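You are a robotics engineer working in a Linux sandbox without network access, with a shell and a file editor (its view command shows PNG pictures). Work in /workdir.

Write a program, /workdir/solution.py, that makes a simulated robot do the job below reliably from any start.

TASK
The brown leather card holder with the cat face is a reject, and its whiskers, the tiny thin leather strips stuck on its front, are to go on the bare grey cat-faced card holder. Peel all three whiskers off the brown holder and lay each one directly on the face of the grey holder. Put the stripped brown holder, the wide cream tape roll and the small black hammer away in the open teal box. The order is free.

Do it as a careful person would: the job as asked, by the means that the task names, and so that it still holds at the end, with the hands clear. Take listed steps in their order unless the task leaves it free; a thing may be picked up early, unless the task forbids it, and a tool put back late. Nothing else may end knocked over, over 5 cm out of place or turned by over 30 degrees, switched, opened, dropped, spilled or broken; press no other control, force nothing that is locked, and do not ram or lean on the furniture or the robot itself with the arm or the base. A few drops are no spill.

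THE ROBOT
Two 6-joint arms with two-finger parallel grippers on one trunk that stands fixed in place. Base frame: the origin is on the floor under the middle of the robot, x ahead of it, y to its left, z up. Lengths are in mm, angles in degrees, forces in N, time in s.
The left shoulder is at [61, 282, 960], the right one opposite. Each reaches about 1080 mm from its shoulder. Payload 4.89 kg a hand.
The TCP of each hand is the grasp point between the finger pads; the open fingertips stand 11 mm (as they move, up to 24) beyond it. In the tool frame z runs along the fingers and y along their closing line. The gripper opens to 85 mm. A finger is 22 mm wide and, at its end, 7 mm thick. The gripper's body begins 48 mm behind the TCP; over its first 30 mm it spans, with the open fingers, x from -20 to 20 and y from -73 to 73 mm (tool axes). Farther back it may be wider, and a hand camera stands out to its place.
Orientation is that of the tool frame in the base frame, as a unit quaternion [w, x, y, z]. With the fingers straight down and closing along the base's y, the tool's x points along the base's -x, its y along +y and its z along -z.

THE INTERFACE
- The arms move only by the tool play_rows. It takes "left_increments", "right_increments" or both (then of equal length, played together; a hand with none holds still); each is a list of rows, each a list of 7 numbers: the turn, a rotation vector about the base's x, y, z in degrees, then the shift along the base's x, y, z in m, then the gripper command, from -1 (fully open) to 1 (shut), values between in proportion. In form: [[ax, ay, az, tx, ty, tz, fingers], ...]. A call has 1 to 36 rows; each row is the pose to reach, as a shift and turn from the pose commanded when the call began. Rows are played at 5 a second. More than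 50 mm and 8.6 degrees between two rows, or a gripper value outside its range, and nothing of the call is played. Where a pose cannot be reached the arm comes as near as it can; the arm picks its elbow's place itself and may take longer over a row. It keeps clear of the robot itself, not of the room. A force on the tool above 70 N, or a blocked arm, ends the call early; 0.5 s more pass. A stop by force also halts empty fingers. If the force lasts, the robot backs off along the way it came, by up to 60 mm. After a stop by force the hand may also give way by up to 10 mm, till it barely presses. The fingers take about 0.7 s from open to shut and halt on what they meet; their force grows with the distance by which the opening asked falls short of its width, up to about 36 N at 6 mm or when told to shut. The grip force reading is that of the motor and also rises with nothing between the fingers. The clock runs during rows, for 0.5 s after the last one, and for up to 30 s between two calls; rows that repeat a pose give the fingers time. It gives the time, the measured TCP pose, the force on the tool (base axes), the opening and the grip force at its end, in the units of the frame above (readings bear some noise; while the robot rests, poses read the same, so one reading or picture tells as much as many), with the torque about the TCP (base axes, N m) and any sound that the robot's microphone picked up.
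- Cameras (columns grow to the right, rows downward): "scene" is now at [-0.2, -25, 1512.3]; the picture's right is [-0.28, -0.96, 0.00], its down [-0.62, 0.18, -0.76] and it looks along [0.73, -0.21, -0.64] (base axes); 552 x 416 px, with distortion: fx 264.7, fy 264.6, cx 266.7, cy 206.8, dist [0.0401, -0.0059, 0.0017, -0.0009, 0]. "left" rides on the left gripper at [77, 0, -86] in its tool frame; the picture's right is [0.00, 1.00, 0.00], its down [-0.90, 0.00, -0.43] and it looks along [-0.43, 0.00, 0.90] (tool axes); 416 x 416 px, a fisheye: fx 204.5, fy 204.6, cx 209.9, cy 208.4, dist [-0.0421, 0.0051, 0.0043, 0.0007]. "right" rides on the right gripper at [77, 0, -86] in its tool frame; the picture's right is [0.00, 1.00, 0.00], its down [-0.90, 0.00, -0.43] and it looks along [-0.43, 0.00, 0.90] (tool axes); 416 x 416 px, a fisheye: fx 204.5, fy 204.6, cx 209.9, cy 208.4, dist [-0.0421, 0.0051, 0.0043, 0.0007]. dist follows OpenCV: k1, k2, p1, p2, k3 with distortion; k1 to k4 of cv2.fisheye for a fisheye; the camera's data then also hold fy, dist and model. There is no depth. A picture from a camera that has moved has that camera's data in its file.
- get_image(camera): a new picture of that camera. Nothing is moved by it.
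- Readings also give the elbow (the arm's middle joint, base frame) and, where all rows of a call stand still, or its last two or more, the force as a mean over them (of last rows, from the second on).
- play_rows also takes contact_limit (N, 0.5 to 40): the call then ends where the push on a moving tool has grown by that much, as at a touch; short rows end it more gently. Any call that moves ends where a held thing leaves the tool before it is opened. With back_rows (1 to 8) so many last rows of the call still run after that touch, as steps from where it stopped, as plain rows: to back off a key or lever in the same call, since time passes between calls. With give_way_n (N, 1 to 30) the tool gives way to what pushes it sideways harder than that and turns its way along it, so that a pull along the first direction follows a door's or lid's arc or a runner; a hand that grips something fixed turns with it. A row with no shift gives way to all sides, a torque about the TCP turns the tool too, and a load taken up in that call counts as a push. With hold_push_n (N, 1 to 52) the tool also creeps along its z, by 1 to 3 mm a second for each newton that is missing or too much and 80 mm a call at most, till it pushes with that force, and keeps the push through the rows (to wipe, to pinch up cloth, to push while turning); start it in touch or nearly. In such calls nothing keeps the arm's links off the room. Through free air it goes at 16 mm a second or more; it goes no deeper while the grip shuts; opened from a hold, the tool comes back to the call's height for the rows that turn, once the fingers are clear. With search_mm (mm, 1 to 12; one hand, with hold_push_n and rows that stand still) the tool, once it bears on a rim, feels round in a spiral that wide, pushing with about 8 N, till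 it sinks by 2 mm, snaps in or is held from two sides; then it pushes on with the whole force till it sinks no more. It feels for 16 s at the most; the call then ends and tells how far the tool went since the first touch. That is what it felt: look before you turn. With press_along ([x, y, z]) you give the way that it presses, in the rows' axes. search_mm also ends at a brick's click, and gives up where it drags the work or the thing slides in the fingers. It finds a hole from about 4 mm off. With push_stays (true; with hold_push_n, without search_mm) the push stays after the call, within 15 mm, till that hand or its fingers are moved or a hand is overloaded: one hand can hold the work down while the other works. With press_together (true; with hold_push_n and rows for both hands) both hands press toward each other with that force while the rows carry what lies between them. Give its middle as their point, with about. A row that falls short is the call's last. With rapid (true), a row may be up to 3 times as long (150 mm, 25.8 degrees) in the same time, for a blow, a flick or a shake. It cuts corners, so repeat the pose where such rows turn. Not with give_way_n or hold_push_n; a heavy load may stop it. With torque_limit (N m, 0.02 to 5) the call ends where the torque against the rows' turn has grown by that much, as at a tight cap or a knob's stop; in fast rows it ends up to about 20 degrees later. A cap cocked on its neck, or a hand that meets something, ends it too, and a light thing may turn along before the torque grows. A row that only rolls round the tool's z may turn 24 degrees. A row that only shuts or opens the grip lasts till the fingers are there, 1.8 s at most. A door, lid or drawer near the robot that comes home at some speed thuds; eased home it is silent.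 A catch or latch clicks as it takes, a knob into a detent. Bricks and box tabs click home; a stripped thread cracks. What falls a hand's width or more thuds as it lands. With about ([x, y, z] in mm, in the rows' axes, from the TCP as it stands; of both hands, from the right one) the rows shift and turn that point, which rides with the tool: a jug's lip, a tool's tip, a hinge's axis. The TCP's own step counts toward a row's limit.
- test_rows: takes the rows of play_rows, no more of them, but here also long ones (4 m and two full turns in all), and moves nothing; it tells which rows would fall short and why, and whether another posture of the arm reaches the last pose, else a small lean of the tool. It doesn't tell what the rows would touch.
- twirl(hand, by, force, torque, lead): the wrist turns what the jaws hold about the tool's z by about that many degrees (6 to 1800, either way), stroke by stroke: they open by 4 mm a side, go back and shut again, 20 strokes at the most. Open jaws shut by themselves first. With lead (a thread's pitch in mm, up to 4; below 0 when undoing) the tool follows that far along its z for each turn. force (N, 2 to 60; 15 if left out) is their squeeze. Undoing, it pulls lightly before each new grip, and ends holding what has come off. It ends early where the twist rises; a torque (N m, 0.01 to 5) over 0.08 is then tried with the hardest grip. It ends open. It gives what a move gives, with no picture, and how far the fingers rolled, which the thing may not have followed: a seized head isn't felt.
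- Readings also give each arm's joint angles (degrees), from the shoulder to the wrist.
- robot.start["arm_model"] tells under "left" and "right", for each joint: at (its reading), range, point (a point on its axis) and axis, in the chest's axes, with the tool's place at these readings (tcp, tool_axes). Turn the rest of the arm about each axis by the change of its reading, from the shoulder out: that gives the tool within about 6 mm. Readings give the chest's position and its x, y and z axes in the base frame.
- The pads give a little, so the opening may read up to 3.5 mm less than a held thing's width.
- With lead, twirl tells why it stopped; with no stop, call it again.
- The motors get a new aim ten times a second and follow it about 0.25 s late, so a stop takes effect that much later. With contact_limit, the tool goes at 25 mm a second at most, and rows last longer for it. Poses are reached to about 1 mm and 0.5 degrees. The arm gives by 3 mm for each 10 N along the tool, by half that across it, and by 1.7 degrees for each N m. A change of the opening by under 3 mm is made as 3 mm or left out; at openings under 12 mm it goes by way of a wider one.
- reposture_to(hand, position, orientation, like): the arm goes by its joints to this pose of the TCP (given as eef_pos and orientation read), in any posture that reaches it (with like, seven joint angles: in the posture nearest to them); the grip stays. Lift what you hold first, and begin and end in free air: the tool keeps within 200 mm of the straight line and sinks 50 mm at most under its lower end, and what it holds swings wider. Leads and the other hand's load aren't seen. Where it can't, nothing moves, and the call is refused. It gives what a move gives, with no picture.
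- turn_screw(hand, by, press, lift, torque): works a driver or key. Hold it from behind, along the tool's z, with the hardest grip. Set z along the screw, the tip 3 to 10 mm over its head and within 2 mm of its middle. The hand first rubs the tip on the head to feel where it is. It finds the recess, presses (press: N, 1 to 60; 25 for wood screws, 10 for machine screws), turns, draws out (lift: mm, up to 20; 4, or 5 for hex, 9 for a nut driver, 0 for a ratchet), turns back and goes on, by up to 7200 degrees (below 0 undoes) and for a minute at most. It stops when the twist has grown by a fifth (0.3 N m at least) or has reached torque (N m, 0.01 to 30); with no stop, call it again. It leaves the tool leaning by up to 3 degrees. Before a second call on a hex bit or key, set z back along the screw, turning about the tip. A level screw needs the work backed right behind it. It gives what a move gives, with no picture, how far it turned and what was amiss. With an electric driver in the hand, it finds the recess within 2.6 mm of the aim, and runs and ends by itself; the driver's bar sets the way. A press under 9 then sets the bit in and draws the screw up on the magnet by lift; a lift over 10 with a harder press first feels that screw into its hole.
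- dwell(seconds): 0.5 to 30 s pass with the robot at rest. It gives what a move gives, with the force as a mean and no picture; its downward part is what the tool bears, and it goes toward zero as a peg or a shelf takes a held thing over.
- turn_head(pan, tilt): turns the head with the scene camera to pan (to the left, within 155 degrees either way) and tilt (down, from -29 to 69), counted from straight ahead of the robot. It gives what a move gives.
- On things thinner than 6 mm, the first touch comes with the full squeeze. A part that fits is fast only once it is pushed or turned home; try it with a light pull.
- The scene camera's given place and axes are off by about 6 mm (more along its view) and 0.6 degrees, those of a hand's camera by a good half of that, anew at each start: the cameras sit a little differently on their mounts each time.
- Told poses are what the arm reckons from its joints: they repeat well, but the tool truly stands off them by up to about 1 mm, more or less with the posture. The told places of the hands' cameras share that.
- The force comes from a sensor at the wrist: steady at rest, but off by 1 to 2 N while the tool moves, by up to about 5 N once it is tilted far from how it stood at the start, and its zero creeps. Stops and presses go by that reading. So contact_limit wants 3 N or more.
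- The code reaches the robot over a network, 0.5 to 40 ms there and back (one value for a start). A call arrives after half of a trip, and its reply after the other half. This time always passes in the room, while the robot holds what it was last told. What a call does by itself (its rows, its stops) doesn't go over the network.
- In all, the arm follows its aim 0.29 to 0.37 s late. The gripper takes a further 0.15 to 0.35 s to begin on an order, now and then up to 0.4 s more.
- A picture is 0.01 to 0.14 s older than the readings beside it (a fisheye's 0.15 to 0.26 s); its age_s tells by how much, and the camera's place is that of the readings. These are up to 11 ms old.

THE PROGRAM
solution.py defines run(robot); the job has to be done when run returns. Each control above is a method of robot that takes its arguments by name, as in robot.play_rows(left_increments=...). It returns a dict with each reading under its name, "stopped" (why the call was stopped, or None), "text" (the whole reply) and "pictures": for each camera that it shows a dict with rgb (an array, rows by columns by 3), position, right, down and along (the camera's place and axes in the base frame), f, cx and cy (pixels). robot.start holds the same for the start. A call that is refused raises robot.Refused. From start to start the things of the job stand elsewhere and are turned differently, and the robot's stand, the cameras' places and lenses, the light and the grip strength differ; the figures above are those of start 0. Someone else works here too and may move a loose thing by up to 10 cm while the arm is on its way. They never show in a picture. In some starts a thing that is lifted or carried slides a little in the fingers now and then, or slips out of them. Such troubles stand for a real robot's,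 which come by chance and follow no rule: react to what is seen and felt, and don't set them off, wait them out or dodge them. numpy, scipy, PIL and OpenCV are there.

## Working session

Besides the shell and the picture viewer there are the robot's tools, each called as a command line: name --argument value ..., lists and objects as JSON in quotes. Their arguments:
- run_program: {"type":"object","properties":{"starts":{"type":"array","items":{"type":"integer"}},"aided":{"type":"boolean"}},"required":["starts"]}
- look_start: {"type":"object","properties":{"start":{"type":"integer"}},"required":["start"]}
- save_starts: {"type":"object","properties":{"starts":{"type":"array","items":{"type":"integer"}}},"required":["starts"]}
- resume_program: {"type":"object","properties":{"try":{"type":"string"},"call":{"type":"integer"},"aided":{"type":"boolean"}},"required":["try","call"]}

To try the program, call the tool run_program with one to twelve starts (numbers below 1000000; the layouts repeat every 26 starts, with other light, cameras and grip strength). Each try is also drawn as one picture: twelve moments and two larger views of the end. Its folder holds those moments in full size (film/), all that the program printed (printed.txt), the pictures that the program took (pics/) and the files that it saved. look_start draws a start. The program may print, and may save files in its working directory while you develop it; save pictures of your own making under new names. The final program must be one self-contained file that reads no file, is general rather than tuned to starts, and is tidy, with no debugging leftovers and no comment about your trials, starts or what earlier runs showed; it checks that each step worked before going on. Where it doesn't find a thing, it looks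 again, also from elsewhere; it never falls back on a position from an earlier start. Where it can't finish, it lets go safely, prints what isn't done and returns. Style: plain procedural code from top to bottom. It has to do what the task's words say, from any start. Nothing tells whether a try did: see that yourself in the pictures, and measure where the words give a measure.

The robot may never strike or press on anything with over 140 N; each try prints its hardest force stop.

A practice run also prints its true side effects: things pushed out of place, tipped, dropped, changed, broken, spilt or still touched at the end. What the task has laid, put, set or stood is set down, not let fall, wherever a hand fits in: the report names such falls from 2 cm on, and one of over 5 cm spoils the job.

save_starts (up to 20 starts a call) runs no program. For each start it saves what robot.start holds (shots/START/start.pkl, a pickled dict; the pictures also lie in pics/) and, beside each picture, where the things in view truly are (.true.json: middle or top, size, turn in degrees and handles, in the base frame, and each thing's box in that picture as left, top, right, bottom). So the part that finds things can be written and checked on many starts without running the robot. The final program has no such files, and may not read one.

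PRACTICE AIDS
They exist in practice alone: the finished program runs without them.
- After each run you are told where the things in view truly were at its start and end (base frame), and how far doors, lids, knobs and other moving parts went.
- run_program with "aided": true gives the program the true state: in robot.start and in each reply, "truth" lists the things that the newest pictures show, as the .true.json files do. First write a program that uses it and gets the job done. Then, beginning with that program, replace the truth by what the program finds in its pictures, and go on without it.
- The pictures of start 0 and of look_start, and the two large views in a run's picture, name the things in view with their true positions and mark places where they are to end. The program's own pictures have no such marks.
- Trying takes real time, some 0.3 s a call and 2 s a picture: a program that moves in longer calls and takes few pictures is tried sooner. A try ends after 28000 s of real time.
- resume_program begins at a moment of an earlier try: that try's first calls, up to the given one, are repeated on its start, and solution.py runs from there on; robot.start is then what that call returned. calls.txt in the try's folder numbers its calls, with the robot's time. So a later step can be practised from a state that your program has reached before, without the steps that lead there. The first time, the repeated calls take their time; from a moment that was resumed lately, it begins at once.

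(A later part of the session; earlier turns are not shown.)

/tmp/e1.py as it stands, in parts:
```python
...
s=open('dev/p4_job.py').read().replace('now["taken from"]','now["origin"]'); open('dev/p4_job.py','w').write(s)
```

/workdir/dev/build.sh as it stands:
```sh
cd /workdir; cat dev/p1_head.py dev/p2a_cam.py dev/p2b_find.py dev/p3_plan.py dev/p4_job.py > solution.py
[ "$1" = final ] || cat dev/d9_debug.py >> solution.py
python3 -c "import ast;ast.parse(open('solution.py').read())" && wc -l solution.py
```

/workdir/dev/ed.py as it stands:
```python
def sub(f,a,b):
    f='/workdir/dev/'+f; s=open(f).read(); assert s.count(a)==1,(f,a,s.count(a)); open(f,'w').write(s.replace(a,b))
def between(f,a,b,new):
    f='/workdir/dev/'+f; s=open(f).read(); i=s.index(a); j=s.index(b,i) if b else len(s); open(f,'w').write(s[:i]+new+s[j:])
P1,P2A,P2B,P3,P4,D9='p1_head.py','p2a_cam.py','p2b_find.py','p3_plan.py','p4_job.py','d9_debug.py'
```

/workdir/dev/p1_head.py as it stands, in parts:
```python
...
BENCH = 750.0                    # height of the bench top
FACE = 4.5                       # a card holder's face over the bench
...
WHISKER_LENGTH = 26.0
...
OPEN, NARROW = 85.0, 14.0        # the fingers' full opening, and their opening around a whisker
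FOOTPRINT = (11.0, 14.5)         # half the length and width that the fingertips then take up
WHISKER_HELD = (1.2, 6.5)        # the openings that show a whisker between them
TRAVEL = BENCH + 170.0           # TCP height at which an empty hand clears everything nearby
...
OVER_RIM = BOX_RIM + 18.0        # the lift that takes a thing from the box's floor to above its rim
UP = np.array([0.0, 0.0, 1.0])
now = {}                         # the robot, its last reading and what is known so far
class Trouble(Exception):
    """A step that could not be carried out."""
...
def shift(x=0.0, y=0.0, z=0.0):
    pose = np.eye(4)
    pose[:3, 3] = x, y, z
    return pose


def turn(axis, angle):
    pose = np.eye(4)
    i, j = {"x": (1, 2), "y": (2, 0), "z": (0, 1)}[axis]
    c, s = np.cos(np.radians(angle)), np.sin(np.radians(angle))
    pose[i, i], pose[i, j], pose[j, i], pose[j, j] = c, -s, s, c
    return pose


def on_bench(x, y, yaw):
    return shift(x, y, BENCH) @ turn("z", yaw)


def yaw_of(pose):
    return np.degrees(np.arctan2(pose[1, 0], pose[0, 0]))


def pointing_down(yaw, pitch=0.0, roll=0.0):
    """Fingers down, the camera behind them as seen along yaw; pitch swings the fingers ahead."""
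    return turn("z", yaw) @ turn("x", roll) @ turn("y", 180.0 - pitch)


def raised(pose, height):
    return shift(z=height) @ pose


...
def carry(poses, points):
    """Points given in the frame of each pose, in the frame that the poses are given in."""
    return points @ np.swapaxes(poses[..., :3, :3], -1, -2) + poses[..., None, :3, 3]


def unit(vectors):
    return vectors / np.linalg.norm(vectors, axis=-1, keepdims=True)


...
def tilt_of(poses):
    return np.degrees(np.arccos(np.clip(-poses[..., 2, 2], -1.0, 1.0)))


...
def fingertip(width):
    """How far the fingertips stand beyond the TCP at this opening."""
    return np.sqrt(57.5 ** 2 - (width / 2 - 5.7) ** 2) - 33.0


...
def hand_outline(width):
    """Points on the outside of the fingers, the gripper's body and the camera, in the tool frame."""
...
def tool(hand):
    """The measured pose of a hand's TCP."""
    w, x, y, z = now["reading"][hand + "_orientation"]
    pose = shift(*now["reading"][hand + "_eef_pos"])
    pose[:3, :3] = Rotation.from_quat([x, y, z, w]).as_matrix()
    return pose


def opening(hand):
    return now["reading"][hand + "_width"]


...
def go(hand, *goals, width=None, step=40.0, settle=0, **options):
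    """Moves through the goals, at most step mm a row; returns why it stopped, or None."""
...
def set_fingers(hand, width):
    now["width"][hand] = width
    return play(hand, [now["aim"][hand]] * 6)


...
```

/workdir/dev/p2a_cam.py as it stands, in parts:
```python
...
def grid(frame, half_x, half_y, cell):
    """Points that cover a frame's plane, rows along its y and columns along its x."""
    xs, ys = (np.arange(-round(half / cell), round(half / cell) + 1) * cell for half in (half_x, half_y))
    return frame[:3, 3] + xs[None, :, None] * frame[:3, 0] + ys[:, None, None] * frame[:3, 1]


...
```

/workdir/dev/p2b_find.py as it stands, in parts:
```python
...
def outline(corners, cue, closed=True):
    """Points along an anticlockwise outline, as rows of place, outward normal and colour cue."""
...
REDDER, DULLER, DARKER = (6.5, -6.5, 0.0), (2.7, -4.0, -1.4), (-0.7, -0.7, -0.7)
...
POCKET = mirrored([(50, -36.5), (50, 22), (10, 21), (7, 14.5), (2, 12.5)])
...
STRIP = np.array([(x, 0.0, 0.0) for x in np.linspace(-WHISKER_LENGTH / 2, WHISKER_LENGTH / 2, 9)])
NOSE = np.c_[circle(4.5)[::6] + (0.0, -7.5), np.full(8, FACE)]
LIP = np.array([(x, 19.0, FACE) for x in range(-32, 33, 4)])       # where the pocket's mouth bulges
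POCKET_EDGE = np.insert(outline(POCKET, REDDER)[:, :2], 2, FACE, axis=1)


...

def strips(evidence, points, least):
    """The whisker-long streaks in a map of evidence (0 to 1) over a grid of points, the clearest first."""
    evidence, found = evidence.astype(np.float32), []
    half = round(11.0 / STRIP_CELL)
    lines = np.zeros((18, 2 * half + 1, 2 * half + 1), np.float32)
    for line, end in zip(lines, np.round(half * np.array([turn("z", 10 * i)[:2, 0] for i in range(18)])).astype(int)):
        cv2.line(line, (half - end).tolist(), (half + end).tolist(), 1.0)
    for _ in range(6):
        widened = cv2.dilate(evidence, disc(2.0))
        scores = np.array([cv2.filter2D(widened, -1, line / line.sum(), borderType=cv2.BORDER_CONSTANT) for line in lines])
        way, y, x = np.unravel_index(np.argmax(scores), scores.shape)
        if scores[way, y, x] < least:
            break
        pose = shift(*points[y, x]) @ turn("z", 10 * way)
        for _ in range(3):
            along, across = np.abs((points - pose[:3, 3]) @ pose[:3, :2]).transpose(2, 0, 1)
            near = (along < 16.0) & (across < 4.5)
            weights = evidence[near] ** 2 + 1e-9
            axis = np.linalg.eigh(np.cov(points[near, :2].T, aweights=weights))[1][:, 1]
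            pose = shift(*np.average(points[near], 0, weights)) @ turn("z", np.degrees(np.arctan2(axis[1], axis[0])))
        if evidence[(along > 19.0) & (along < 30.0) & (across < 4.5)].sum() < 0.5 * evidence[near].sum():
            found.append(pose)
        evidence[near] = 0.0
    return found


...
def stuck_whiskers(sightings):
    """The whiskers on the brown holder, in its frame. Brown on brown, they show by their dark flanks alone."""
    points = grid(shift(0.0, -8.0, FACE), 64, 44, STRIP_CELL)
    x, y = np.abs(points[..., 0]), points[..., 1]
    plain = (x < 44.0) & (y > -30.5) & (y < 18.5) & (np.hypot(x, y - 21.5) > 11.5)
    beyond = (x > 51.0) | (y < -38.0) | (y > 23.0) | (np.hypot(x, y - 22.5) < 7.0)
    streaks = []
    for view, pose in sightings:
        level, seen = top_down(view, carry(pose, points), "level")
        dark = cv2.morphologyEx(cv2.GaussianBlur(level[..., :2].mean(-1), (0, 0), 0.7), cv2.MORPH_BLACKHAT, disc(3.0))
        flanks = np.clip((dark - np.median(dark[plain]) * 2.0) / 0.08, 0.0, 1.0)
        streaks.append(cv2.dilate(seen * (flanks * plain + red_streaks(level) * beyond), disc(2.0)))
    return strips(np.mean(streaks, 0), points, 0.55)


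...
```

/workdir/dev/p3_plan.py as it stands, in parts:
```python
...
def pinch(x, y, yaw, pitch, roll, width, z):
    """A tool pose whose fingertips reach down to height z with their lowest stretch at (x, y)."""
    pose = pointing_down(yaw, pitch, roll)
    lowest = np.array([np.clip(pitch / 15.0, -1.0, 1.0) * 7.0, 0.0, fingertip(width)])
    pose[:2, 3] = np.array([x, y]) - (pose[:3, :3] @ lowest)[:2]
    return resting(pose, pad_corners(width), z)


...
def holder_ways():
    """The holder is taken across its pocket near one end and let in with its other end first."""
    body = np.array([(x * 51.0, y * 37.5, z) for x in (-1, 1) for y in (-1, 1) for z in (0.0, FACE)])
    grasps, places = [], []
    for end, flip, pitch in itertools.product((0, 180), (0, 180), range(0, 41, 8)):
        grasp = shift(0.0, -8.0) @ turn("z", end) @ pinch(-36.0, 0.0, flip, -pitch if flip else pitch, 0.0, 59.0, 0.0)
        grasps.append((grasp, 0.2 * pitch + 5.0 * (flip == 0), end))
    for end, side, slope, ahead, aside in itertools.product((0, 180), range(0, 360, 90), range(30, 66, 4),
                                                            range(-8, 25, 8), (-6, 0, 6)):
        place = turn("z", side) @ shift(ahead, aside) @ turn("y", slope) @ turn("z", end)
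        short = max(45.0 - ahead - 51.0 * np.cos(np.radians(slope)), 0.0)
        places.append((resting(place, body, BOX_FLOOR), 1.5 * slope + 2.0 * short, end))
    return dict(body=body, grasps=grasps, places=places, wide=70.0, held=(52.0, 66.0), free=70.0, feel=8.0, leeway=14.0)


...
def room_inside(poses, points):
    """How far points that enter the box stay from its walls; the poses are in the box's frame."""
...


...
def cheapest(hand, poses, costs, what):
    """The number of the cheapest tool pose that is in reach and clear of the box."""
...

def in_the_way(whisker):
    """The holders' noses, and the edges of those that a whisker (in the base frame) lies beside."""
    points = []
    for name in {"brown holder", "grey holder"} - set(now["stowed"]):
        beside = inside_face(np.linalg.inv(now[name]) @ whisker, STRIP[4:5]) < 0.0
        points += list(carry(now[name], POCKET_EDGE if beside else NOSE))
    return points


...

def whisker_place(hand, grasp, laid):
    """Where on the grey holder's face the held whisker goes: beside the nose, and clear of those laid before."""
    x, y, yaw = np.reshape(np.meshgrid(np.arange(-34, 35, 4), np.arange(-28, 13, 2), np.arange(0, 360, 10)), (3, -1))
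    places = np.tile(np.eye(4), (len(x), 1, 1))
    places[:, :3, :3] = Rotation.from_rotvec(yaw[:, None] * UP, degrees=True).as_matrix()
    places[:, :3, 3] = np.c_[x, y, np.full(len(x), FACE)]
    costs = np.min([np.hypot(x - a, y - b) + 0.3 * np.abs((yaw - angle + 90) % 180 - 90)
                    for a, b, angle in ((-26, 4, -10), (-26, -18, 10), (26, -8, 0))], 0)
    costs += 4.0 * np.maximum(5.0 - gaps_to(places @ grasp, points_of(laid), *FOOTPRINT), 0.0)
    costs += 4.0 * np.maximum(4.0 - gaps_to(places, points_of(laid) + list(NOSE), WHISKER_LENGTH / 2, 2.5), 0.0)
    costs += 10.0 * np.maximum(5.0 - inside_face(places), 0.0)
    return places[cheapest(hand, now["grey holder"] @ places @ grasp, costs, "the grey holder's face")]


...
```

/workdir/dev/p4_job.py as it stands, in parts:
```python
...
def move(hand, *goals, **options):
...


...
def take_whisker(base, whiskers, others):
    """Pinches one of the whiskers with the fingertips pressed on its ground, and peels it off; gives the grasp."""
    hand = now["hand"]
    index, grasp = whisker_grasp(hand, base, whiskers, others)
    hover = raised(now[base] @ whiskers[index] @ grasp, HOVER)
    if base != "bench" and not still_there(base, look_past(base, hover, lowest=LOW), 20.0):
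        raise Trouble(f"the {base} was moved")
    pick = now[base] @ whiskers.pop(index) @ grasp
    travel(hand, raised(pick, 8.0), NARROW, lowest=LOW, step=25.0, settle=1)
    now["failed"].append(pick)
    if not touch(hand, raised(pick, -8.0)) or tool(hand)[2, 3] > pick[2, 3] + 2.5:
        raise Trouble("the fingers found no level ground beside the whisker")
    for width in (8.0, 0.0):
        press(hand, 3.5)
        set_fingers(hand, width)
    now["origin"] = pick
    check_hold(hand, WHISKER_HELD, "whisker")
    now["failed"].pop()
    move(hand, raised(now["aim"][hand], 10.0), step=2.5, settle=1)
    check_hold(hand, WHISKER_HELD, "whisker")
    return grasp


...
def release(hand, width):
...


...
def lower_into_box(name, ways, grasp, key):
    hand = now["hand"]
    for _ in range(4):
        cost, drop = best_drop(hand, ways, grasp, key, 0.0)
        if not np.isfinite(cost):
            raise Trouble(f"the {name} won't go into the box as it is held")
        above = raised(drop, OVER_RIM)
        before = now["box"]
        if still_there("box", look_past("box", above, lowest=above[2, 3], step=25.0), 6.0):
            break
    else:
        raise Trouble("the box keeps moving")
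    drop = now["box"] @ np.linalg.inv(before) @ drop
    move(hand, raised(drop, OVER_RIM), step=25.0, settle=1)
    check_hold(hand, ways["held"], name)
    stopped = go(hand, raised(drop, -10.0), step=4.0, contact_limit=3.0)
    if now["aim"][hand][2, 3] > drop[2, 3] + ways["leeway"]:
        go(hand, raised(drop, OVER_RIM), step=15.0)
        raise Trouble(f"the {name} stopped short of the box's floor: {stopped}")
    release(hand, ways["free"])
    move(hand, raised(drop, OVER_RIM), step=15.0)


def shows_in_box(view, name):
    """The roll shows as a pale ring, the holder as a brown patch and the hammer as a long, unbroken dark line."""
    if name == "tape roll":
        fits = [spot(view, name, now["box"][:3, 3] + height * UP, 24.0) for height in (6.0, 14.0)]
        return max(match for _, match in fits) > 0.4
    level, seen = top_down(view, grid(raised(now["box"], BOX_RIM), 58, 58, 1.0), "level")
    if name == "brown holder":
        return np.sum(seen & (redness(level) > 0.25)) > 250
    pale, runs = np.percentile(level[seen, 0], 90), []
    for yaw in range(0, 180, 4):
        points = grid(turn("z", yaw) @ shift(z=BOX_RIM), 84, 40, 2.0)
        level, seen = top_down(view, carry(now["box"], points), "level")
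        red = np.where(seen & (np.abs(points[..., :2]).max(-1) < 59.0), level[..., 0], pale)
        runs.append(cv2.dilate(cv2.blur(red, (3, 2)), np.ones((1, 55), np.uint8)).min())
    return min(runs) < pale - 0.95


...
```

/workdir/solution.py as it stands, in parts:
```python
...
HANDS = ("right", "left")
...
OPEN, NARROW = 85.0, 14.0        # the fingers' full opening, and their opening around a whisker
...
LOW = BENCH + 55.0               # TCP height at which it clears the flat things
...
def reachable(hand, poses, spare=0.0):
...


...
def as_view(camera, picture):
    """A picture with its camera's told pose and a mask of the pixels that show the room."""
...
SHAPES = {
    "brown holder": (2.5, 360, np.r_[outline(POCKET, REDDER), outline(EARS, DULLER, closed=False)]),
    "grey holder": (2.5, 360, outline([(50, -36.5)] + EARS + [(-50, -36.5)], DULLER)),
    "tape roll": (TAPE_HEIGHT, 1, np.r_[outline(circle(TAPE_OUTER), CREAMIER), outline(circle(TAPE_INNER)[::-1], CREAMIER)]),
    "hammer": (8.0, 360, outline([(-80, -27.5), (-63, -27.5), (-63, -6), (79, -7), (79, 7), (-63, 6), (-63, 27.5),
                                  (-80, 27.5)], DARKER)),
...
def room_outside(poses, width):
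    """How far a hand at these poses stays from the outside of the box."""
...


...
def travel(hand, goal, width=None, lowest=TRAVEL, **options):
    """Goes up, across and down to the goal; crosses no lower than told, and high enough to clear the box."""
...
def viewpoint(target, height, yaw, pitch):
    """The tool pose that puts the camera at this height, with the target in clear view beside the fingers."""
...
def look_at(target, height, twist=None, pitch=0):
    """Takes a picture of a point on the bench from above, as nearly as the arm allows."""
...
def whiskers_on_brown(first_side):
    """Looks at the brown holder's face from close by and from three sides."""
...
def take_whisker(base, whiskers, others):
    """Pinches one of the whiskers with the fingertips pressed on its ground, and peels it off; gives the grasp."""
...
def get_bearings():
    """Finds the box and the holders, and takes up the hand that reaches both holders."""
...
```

View /workdir/v.png

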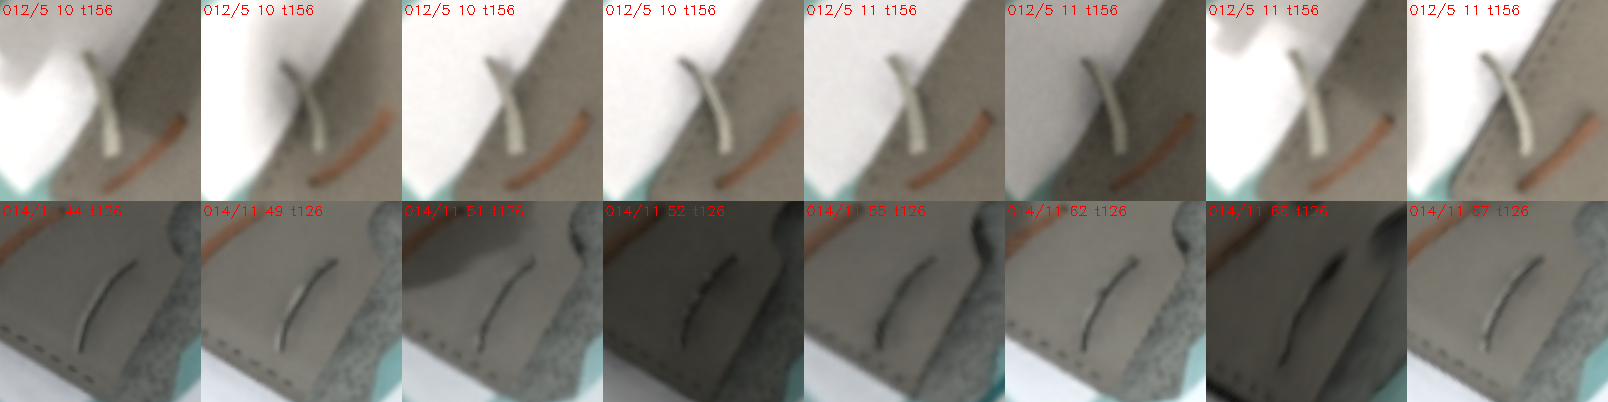

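```bash
cd /workdir; cp -r dev dev_014; cat > /tmp/e3.py <<'EOF'
exec(open('dev/ed.py').read())
sub(P2B,'points, 0.55)','points, 0.68)')
sub(P2B,'''LIP = np.array([(x, 19.0, FACE) for x in range(-32, 33, 4)])       # where the pocket's mouth bulges
POCKET_EDGE = np.insert(outline(POCKET, REDDER)[:, :2], 2, FACE, axis=1)
''','')
between(P3,'def in_the_way(','def whisker_place(','''def relief(points, whiskers=(), margin=0.0):
    """How high the holders and these whiskers stand over the bench, at the points or within a margin of them."""
    height = np.zeros(points.shape[:-1])
    for holder in holders_out():
        x, y = places_in(holder, points)
        nose = np.hypot(x, y + 7.5) < 4.5 + margin
        lip = 0.16 * np.maximum(y + margin - 8.0, 0.0) * (np.abs(x) < 35.0 + margin)
        height += (FACE - 0.5 + nose + lip) * (np.abs(x) < 51.0 + margin) * (np.abs(y + 7.5) < 30.0 + margin)
    for whisker in whiskers:
        x, y = places_in(whisker, points)
        height += 6.0 * (np.abs(x) < WHISKER_LENGTH / 2 + margin) * (np.abs(y) < 2.5 + margin)
    return height


def ridge_of(whisker):
    """Points along the arched top of a whisker, as it rests on what lies under it."""
    along = np.linspace(-1.0, 1.0, 27)
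    points = carry(whisker, along[:, None] * STRIP[-1])
    lines = np.linspace(-4.0, 4.0, 33)[:, None] * along
    lines += (relief(points) - lines).max(1, keepdims=True)
    points[:, 2] = BENCH + lines[np.argmin(lines.mean(1))] + 3.0 - 2.0 * along ** 2
    return points


def whisker_grasp(hand, base, whiskers, others):
    """The whisker that is best taken first, the grasp on it, and how much higher the fingers will meet the ground.

    A whisker is curved and rolls out of pads that span all of it, so it is taken by one half.
    Where there is no level ground for that, the hand leans and pinches with the corners of its pads.
    """
    shapes = [(x, 0.0, 0, 0.12 * (abs(x) - 9.0) ** 2) for x in range(-16, 17)]
    shapes += [(x, y, pitch, 6.0 + 0.04 * x * x + abs(y))
               for x in range(-10, 11) for y in (-2.5, 0.0, 2.5) for pitch in (-LEAN, LEAN)]
    grasps = np.array([pinch(x, y, flip, pitch, 0.0, NARROW, 0.0) for x, y, pitch, _ in shapes for flip in (0, 180)])
    sole = grid(shift(z=fingertip(NARROW)), *FOOTPRINT, 1.0)[::3, ::2].reshape(-1, 3)
    placed = [now[base] @ whisker for whisker in whiskers + others]
    poses, rises, costs = [], [], []
    for index, whisker in enumerate(placed[:len(whiskers)]):
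        picks, cost = whisker @ grasps, np.repeat([shape[3] for shape in shapes], 2)
        soles = carry(picks, sole)
        for margin, weight in ((2.5, 2.0), (1.0, 12.0)):
            rise = (BENCH + relief(soles, placed[:index] + placed[index + 1:], margin) - soles[..., 2]).max(1)
            x, _, z = np.moveaxis(carry(np.linalg.inv(picks), ridge_of(whisker) - rise[:, None, None] * UP), -1, 0)
            bite = np.where(np.abs(x) < FOOTPRINT[0] - 1.0, fingertip(NARROW) - z, -10.0).max(1)
            cost = cost + weight * np.maximum(2.6 - bite, 0.0)
        for failed in now["failed"]:
            cost += 8.0 * (np.linalg.norm(picks[:, :2, 3] - failed[:2, 3], axis=1) < 5.0)
        poses, rises, costs = poses + list(picks), rises + list(rise), costs + list(cost)
    best = cheapest(hand, np.array(poses), np.array(costs), "a whisker")
    now["cost"] = costs[best]
    return best // len(grasps), grasps[best % len(grasps)], rises[best]


''')
sub(P1,'''def unit(vectors):''','''def places_in(pose, points):
    """The x and the y of points of any array shape in the frame of a pose."""
    return np.moveaxis((points - pose[:3, 3]) @ pose[:3, :2], -1, 0)


def unit(vectors):''')
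sub(P1,'''WHISKER_HELD =''','''LEAN = 24.0                      # how far the hand leans to pinch with the corners of its pads
WHISKER_HELD =''')
sub(P2B,'''def strips(evidence''','''def holders_out():
    return [now[name] for name in ("brown holder", "grey holder") if name not in now["stowed"]]


def strips(evidence''')
sub(P2B,"np.abs((points - pose[:3, 3]) @ pose[:3, :2]).transpose(2, 0, 1)","np.abs(places_in(pose, points))")
sub(P4,'index, grasp = whisker_grasp(','index, grasp, rise = whisker_grasp(')
sub(P4,'pick = now[base] @ whiskers.pop(index) @ grasp','pick = raised(now[base] @ whiskers.pop(index) @ grasp, rise)')
sub(P4,'tool(hand)[2, 3] > pick[2, 3] + 2.5','tool(hand)[2, 3] > pick[2, 3] + 2.0')
between(P4,'''    stopped = go(hand, raised(drop, -10.0)''','''def shows_in_box''','''    depths = np.arange(0.0, 11.0)
    lower = np.linalg.inv(now["box"]) @ np.array([raised(drop, -depth) for depth in depths])
    depth = np.max(depths * (room_inside(lower, hand_outline(ways["free"])) > 3.0))
    stopped = go(hand, raised(drop, -depth), step=4.0, contact_limit=3.0)
    if now["aim"][hand][2, 3] > drop[2, 3] + ways["leeway"]:
        go(hand, raised(drop, OVER_RIM), step=15.0)
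        raise Trouble(f"the {name} stopped short of the box's floor: {stopped}")
    for _ in range(3):
        release(hand, ways["free"])
        if opening(hand) > ways["free"] - 2.5:
            break
        # The box's walls bar the fingers, and the box would come up with them.
        set_fingers(hand, 0.0)
        move(hand, raised(now["aim"][hand], 6.0), step=3.0)
    move(hand, raised(drop, OVER_RIM), step=15.0)


''')
sub(P3,'wide=70.0, held=(52.0, 66.0), free=70.0','wide=70.0, held=(52.0, 66.0), free=68.0')
EOF
python3 /tmp/e3.py; cat > dev/t_plan.py <<'EOF'
exec(open('/workdir/dev/lib.py').read())
now.update({"brown holder":on_bench(609,114,-45),"grey holder":on_bench(720,-13,-59),"box":on_bench(873,25,-45),"stowed":[],"failed":[],"bench":shift(z=BENCH),"aim":{"right":shift(600,50,900)@pointing_down(0)}})
def W(x,y,a,z=FACE): return shift(x,y,z)@turn('z',a)
def show(ws):
    t=time.time(); i,g,r=whisker_grasp('right','brown holder',ws,[])
    tip=(g@shift(0,0,fingertip(NARROW)))[:3,3]
    print(i,'tip',tip[:2].round(1),'tilt %.0f rise %.1f cost %.1f %.2fs'%(tilt_of(g),r,now['cost'],time.time()-t)); return i
ws=[W(27,-18,48),W(-26,-18,22),W(-23,2,-22)]
while ws: ws.pop(show(ws))
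for w in [W(1,1,140),W(6,-1,116),W(4,-3,119),W(0,-7,0),W(0,15,0),W(20,18,30),W(56,-10,90,0),W(60,-10,90,0),W(63,-10,90,0),W(58,-10,45,0),W(52,-10,0),W(48,-10,90),W(0,28,0,0)]:
    print(w[:2,3],int(yaw_of(w)),end=' '); show([w])
EOF
python3 dev/t_plan.py
```

```text
0 tip [-9.  0.] tilt 0 rise -0.5 cost 0.0 0.14s
0 tip [-9.  0.] tilt 0 rise -0.5 cost 0.0 0.09s
0 tip [11.  0.] tilt 0 rise 0.6 cost 11.3 0.05s
[1. 1.] 140 0 tip [-10.   0.] tilt 0 rise 0.5 cost 5.5 0.06s
[ 6. -1.] 116 0 tip [-9.  0.] tilt 0 rise 0.5 cost 4.9 0.06s
[ 4. -3.] 119 0 tip [-9.  0.] tilt 0 rise 0.5 cost 7.6 0.06s
[ 0. -7.] 0 0 tip [9. 0.] tilt 0 rise 0.5 cost 0.0 0.05s
[ 0. 15.] 0 0 tip [9. 0.] tilt 0 rise 1.9 cost 13.8 0.07s
[20. 18.] 29 0 tip [10.  0.] tilt 0 rise 2.1 cost 7.7 0.06s
[ 56. -10.] 90 0 tip [9. 0.] tilt 0 rise 4.0 cost 50.4 0.08s
[ 60. -10.] 90 0 tip [9. 0.] tilt 0 rise 4.0 cost 50.4 0.08s
[ 63. -10.] 90 0 tip [-8.4 -2.5] tilt 24 rise 0.0 cost 18.7 0.09s
[ 58. -10.] 45 0 tip [-9.  0.] tilt 0 rise 4.0 cost 9.8 0.08s
[ 52. -10.] 0 0 tip [-9.  0.] tilt 0 rise -0.5 cost 0.0 0.06s
[ 48. -10.] 90 0 tip [-9.  0.] tilt 0 rise -0.5 cost 0.0 0.06s
[ 0. 28.] 0 0 tip [-9.  0.] tilt 0 rise 6.2 cost 83.2 0.06s
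```

```bash
cd /workdir; cat > /tmp/e4.py <<'EOF'
exec(open('dev/ed.py').read())
between(P3,'    shapes = [(x, 0.0, 0, 0.12','def whisker_place(','''    shapes = [(x, 0.0, 0.12 * (abs(x) - 9.0) ** 2) for x in range(-16, 17)]
    shapes += [(x, pitch, now.get("leancost", 3.0) + 0.04 * x * x) for x in range(-10, 11) for pitch in (-LEAN, LEAN)]
    grasps = np.array([pinch(x, 0.0, flip, pitch, 0.0, NARROW, 0.0) for x, pitch, _ in shapes for flip in (0, 180)])
    placed = [now[base] @ whisker for whisker in whiskers + others]
    poses, rises, costs = [], [], []
    for index, whisker in enumerate(placed[:len(whiskers)]):
        picks, cost = whisker @ grasps, np.repeat([cost for _, _, cost in shapes], 2)
        crowd = placed[:index] + placed[index + 1:]
        for margin, weight in ((0.5, 8.0), (2.0, 3.0)):
            ridge = ridge_of(whisker) - rise_to_rest(picks, NARROW - 6.0, [], margin)[:, None, None] * UP
            x, _, z = np.moveaxis(carry(np.linalg.inv(picks), ridge), -1, 0)
            bite = np.where(np.abs(x) < FOOTPRINT[0] - 1.0, fingertip(NARROW) - z, -10.0).max(1)
            rise = rise_to_rest(picks, NARROW, [], margin)
            trodden = rise_to_rest(picks, NARROW, crowd, margin + 1.0) - rise_to_rest(picks, NARROW, [], margin + 1.0)
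            cost = cost + weight * (np.maximum(2.8 - bite, 0.0) + trodden) + 0.5 * np.maximum(rise, 0.0)
        for failed in now["failed"]:
            cost += 8.0 * (np.linalg.norm(picks[:, :2, 3] - failed[:2, 3], axis=1) < 5.0)
        poses, rises, costs = poses + list(picks), rises + list(rise), costs + list(cost)
    best = cheapest(hand, np.array(poses), np.array(costs), "a whisker")
    now["cost"] = costs[best]
    return best // len(grasps), grasps[best % len(grasps)], rises[best]


''')
sub(P3,'def whisker_grasp(','''def rise_to_rest(picks, width, whiskers, margin):
    """How far each tool pose must be raised for its fingertips, closing from this width, to rest on the ground."""
    sole = [(x, y, fingertip(NARROW)) for x in np.linspace(-11.0, 11.0, 12) for y in np.linspace(-1.0, 1.0, 9) * (width / 2 + 7.5)]
    soles = carry(picks, np.array(sole))
    return (BENCH + relief(soles, whiskers, margin) - soles[..., 2]).max(1)


def whisker_grasp(''')
EOF
python3 /tmp/e4.py; python3 dev/t_plan.py
cat > dev/x_chaos.py <<'EOF'

def snap(tag):
    hand = now["hand"]; r = now["robot"].get_image(camera=hand); now["n"] = now.get("n", 0) + 1
    for t in r["truth"]:
        for k, n in (("brown holder", "brown cat holder"), ("grey holder", "cat card holder")):
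            if t["name"] == n: now[k] = on_bench(*t["centre"][:2], t["yaw"])
    now["views"].append(as_view(hand, r["pictures"][hand]))
    if tag: pickle.dump({"pic": r["pictures"][hand], "truth": r.get("truth"), "hand": hand, "tool": tool(hand), "width": opening(hand), "now": {k: v for k, v in now.items() if k in SHAPES or k == "mount"}}, open("%02d_%s.pkl" % (now["n"], tag), "wb"))
    return [t for t in r["truth"] if "whisker" in t["name"]]
def run(robot):
    now.clear()
    now.update(robot=robot, reading=robot.start, bench=shift(z=BENCH), mount={}, surveys={}, failed=[], stowed=[])
    now.update(aim={hand: tool(hand) for hand in HANDS}, width=dict.fromkeys(HANDS, OPEN))
    now.update(origin=None, searches=0, stripped=False)
    now["views"] = [as_view(camera, picture) for camera, picture in robot.start["pictures"].items()]
    get_bearings(); hand = now["hand"]
    rng = np.random.default_rng(int(now["box"][0, 3] * 100))
    known = []
    def update(W):
        for t in W:
            known[:] = [k for k in known if np.linalg.norm(np.subtract(k["centre"], t["centre"])) > 6] + [t]
    def as_pose(t): return shift(*t["centre"][:2], 0) @ turn("z", t["yaw"])
    target = now["brown holder"][:3, 3]
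    for trial in range(9):
        try:
            if trial < 3: target = now["brown holder"][:3, 3]
            found = []
            for k in range(2):
                travel(hand, viewpoint(target, 150, rng.uniform(-60, 60), 0) if k == 0 else viewpoint(target, 70, rng.uniform(-60, 60), 10), OPEN, lowest=LOW + 40)
                if k == 1: break
                found = snap("top")
                if len(found) < 3: found = found + [t for t in snap(None) if t not in found]
                break
            B = np.linalg.inv(now["brown holder"])
            cands = sorted([t for t in found if t["centre"][2] > 745], key=lambda t: np.linalg.norm(np.array(t["centre"][:2]) - target[:2]))
            if trial < 3: cands = [t for t in cands if t["tilt"] < 5 and abs(carry(B, np.array([t["centre"]]))[0, 0]) < 40] or cands
            if not cands: print("none seen"); target = (now["brown holder"][:3, 3] + now["grey holder"][:3, 3]) / 2; continue
            t = cands[0]; w = as_pose(t); w[2, 3] = FACE if relief(np.array([t["centre"]]))[0] > 0 else 0.0
            now["leancost"] = -6.0 if rng.random() < 0.5 else 3.0
            out = "%d B(%.0f %.0f y%.0f) t%d" % (trial, *carry(B, np.array([t["centre"]]))[0, :2], (t["yaw"] - yaw_of(now["brown holder"]) + 90) % 180 - 90, t["tilt"])
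            grasp = None
            try:
                grasp = take_whisker("bench", [w], [as_pose(o) for o in found if o is not t])
            finally:
                out += " cost %.0f" % (now["cost"] - (now["leancost"] - 3.0) * (now["leancost"] < 0))
            out += " x%.0f tilt%.0f w%.1f" % ((grasp @ shift(0, 0, fingertip(NARROW)))[0, 3], tilt_of(grasp), opening(hand))
            base = now["aim"][hand]
            move(hand, raised(base, 20), shift(0, 40, 20) @ base, raised(base, 20), settle=10)
            out += " held w%.1f" % opening(hand)
            kind = rng.integers(4)
            place = [now["brown holder"] @ shift(rng.uniform(-12, 20), rng.uniform(-14, 12)), now["brown holder"] @ shift(rng.uniform(35, 110), rng.uniform(-30, 20)),
                     now["grey holder"] @ shift(rng.uniform(-70, -10), rng.uniform(-30, 15)), now["brown holder"] @ shift(rng.uniform(-90, 70), rng.uniform(-70, -50))][kind]
            for _ in range(200):
                pose = pinch(*place[:2, 3], rng.uniform(-180, 180), 0, rng.choice([-1, 1]) * rng.uniform(20, 50), 3.0, BENCH + rng.uniform(20, 32))
                if reachable(hand, pose, 10) and room_outside(pose, NARROW) > 15 and carry(pose, hand_outline(NARROW))[:, 2].min() > BENCH + 19: break
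            travel(hand, pose, lowest=LOW + 30); out += " w%.1f" % opening(hand)
            release(hand, 20.0); target = place[:3, 3]
            print(out)
            go(hand, raised(now["aim"][hand], 30))
            if kind == 0:
                whiskers_on_brown(int(rng.integers(360)))
            else:
                look_at(target + (30, 0, 0), 160.0, rng.uniform(-120, 120))
        except Trouble as trouble:
            print(out, "TROUBLE", str(trouble)[:50]); now["origin"] = None; set_fingers(hand, 13.0); go(hand, raised(now["aim"][hand], 60))
EOF
sh dev/build.sh; cat dev/x_chaos.py >> solution.py
```

```text
0 tip [-9.  0.] tilt 0 rise -0.5 cost 0.0 0.19s
0 tip [-9.  0.] tilt 0 rise -0.5 cost 0.0 0.08s
0 tip [10.  0.] tilt 0 rise 1.1 cost 10.2 0.06s
[1. 1.] 140 0 tip [-9.  0.] tilt 0 rise 0.7 cost 7.0 0.05s
[ 6. -1.] 116 0 tip [-6.4  0. ] tilt 24 rise -0.1 cost 5.1 0.06s
[ 4. -3.] 119 0 tip [-9.  0.] tilt 0 rise 0.5 cost 8.6 0.06s
[ 0. -7.] 0 0 tip [9. 0.] tilt 0 rise 0.5 cost 0.5 0.04s
[ 0. 15.] 0 0 tip [9. 0.] tilt 0 rise 2.1 cost 12.9 0.08s
[20. 18.] 29 0 tip [9. 0.] tilt 0 rise 2.4 cost 9.4 0.08s
[ 56. -10.] 90 0 tip [9. 0.] tilt 0 rise 4.0 cost 45.8 0.08s
[ 60. -10.] 90 0 tip [9. 0.] tilt 0 rise 4.0 cost 45.8 0.08s
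[ 63. -10.] 90 0 tip [9. 0.] tilt 0 rise 4.0 cost 45.8 0.08s
[ 58. -10.] 45 0 tip [15.4  0. ] tilt 24 rise 4.0 cost 8.2 0.08s
[ 52. -10.] 0 0 tip [-9.  0.] tilt 0 rise -0.5 cost 0.0 0.08s
[ 48. -10.] 90 0 tip [-9.  0.] tilt 0 rise -0.5 cost 0.0 0.07s
[ 0. 28.] 0 0 tip [9. 0.] tilt 0 rise 6.9 cost 75.0 0.07s
1297 solution.py
```

```bash
cd /workdir; python3 - <<'EOF'
exec(open('dev/ed.py').read())
sub(P3,'0.16 * np.maximum(y + margin - 8.0, 0.0)','0.2 * np.maximum(y + margin - 11.0, 0.0)')
EOF
python3 dev/t_plan.py | head -6; sh dev/build.sh; cat dev/x_chaos.py >> solution.py
```

```text
0 tip [-9.  0.] tilt 0 rise -0.5 cost 0.0 0.15s
0 tip [-9.  0.] tilt 0 rise -0.5 cost 0.0 0.10s
0 tip [8. 0.] tilt 0 rise 1.0 cost 7.0 0.04s
[1. 1.] 140 0 tip [-9.  0.] tilt 0 rise 0.5 cost 9.3 0.05s
[ 6. -1.] 116 0 tip [-6.4  0. ] tilt 24 rise -0.3 cost 8.2 0.06s
[ 4. -3.] 119 0 tip [-9.  0.] tilt 0 rise 0.5 cost 9.3 0.05s
1297 solution.py
```

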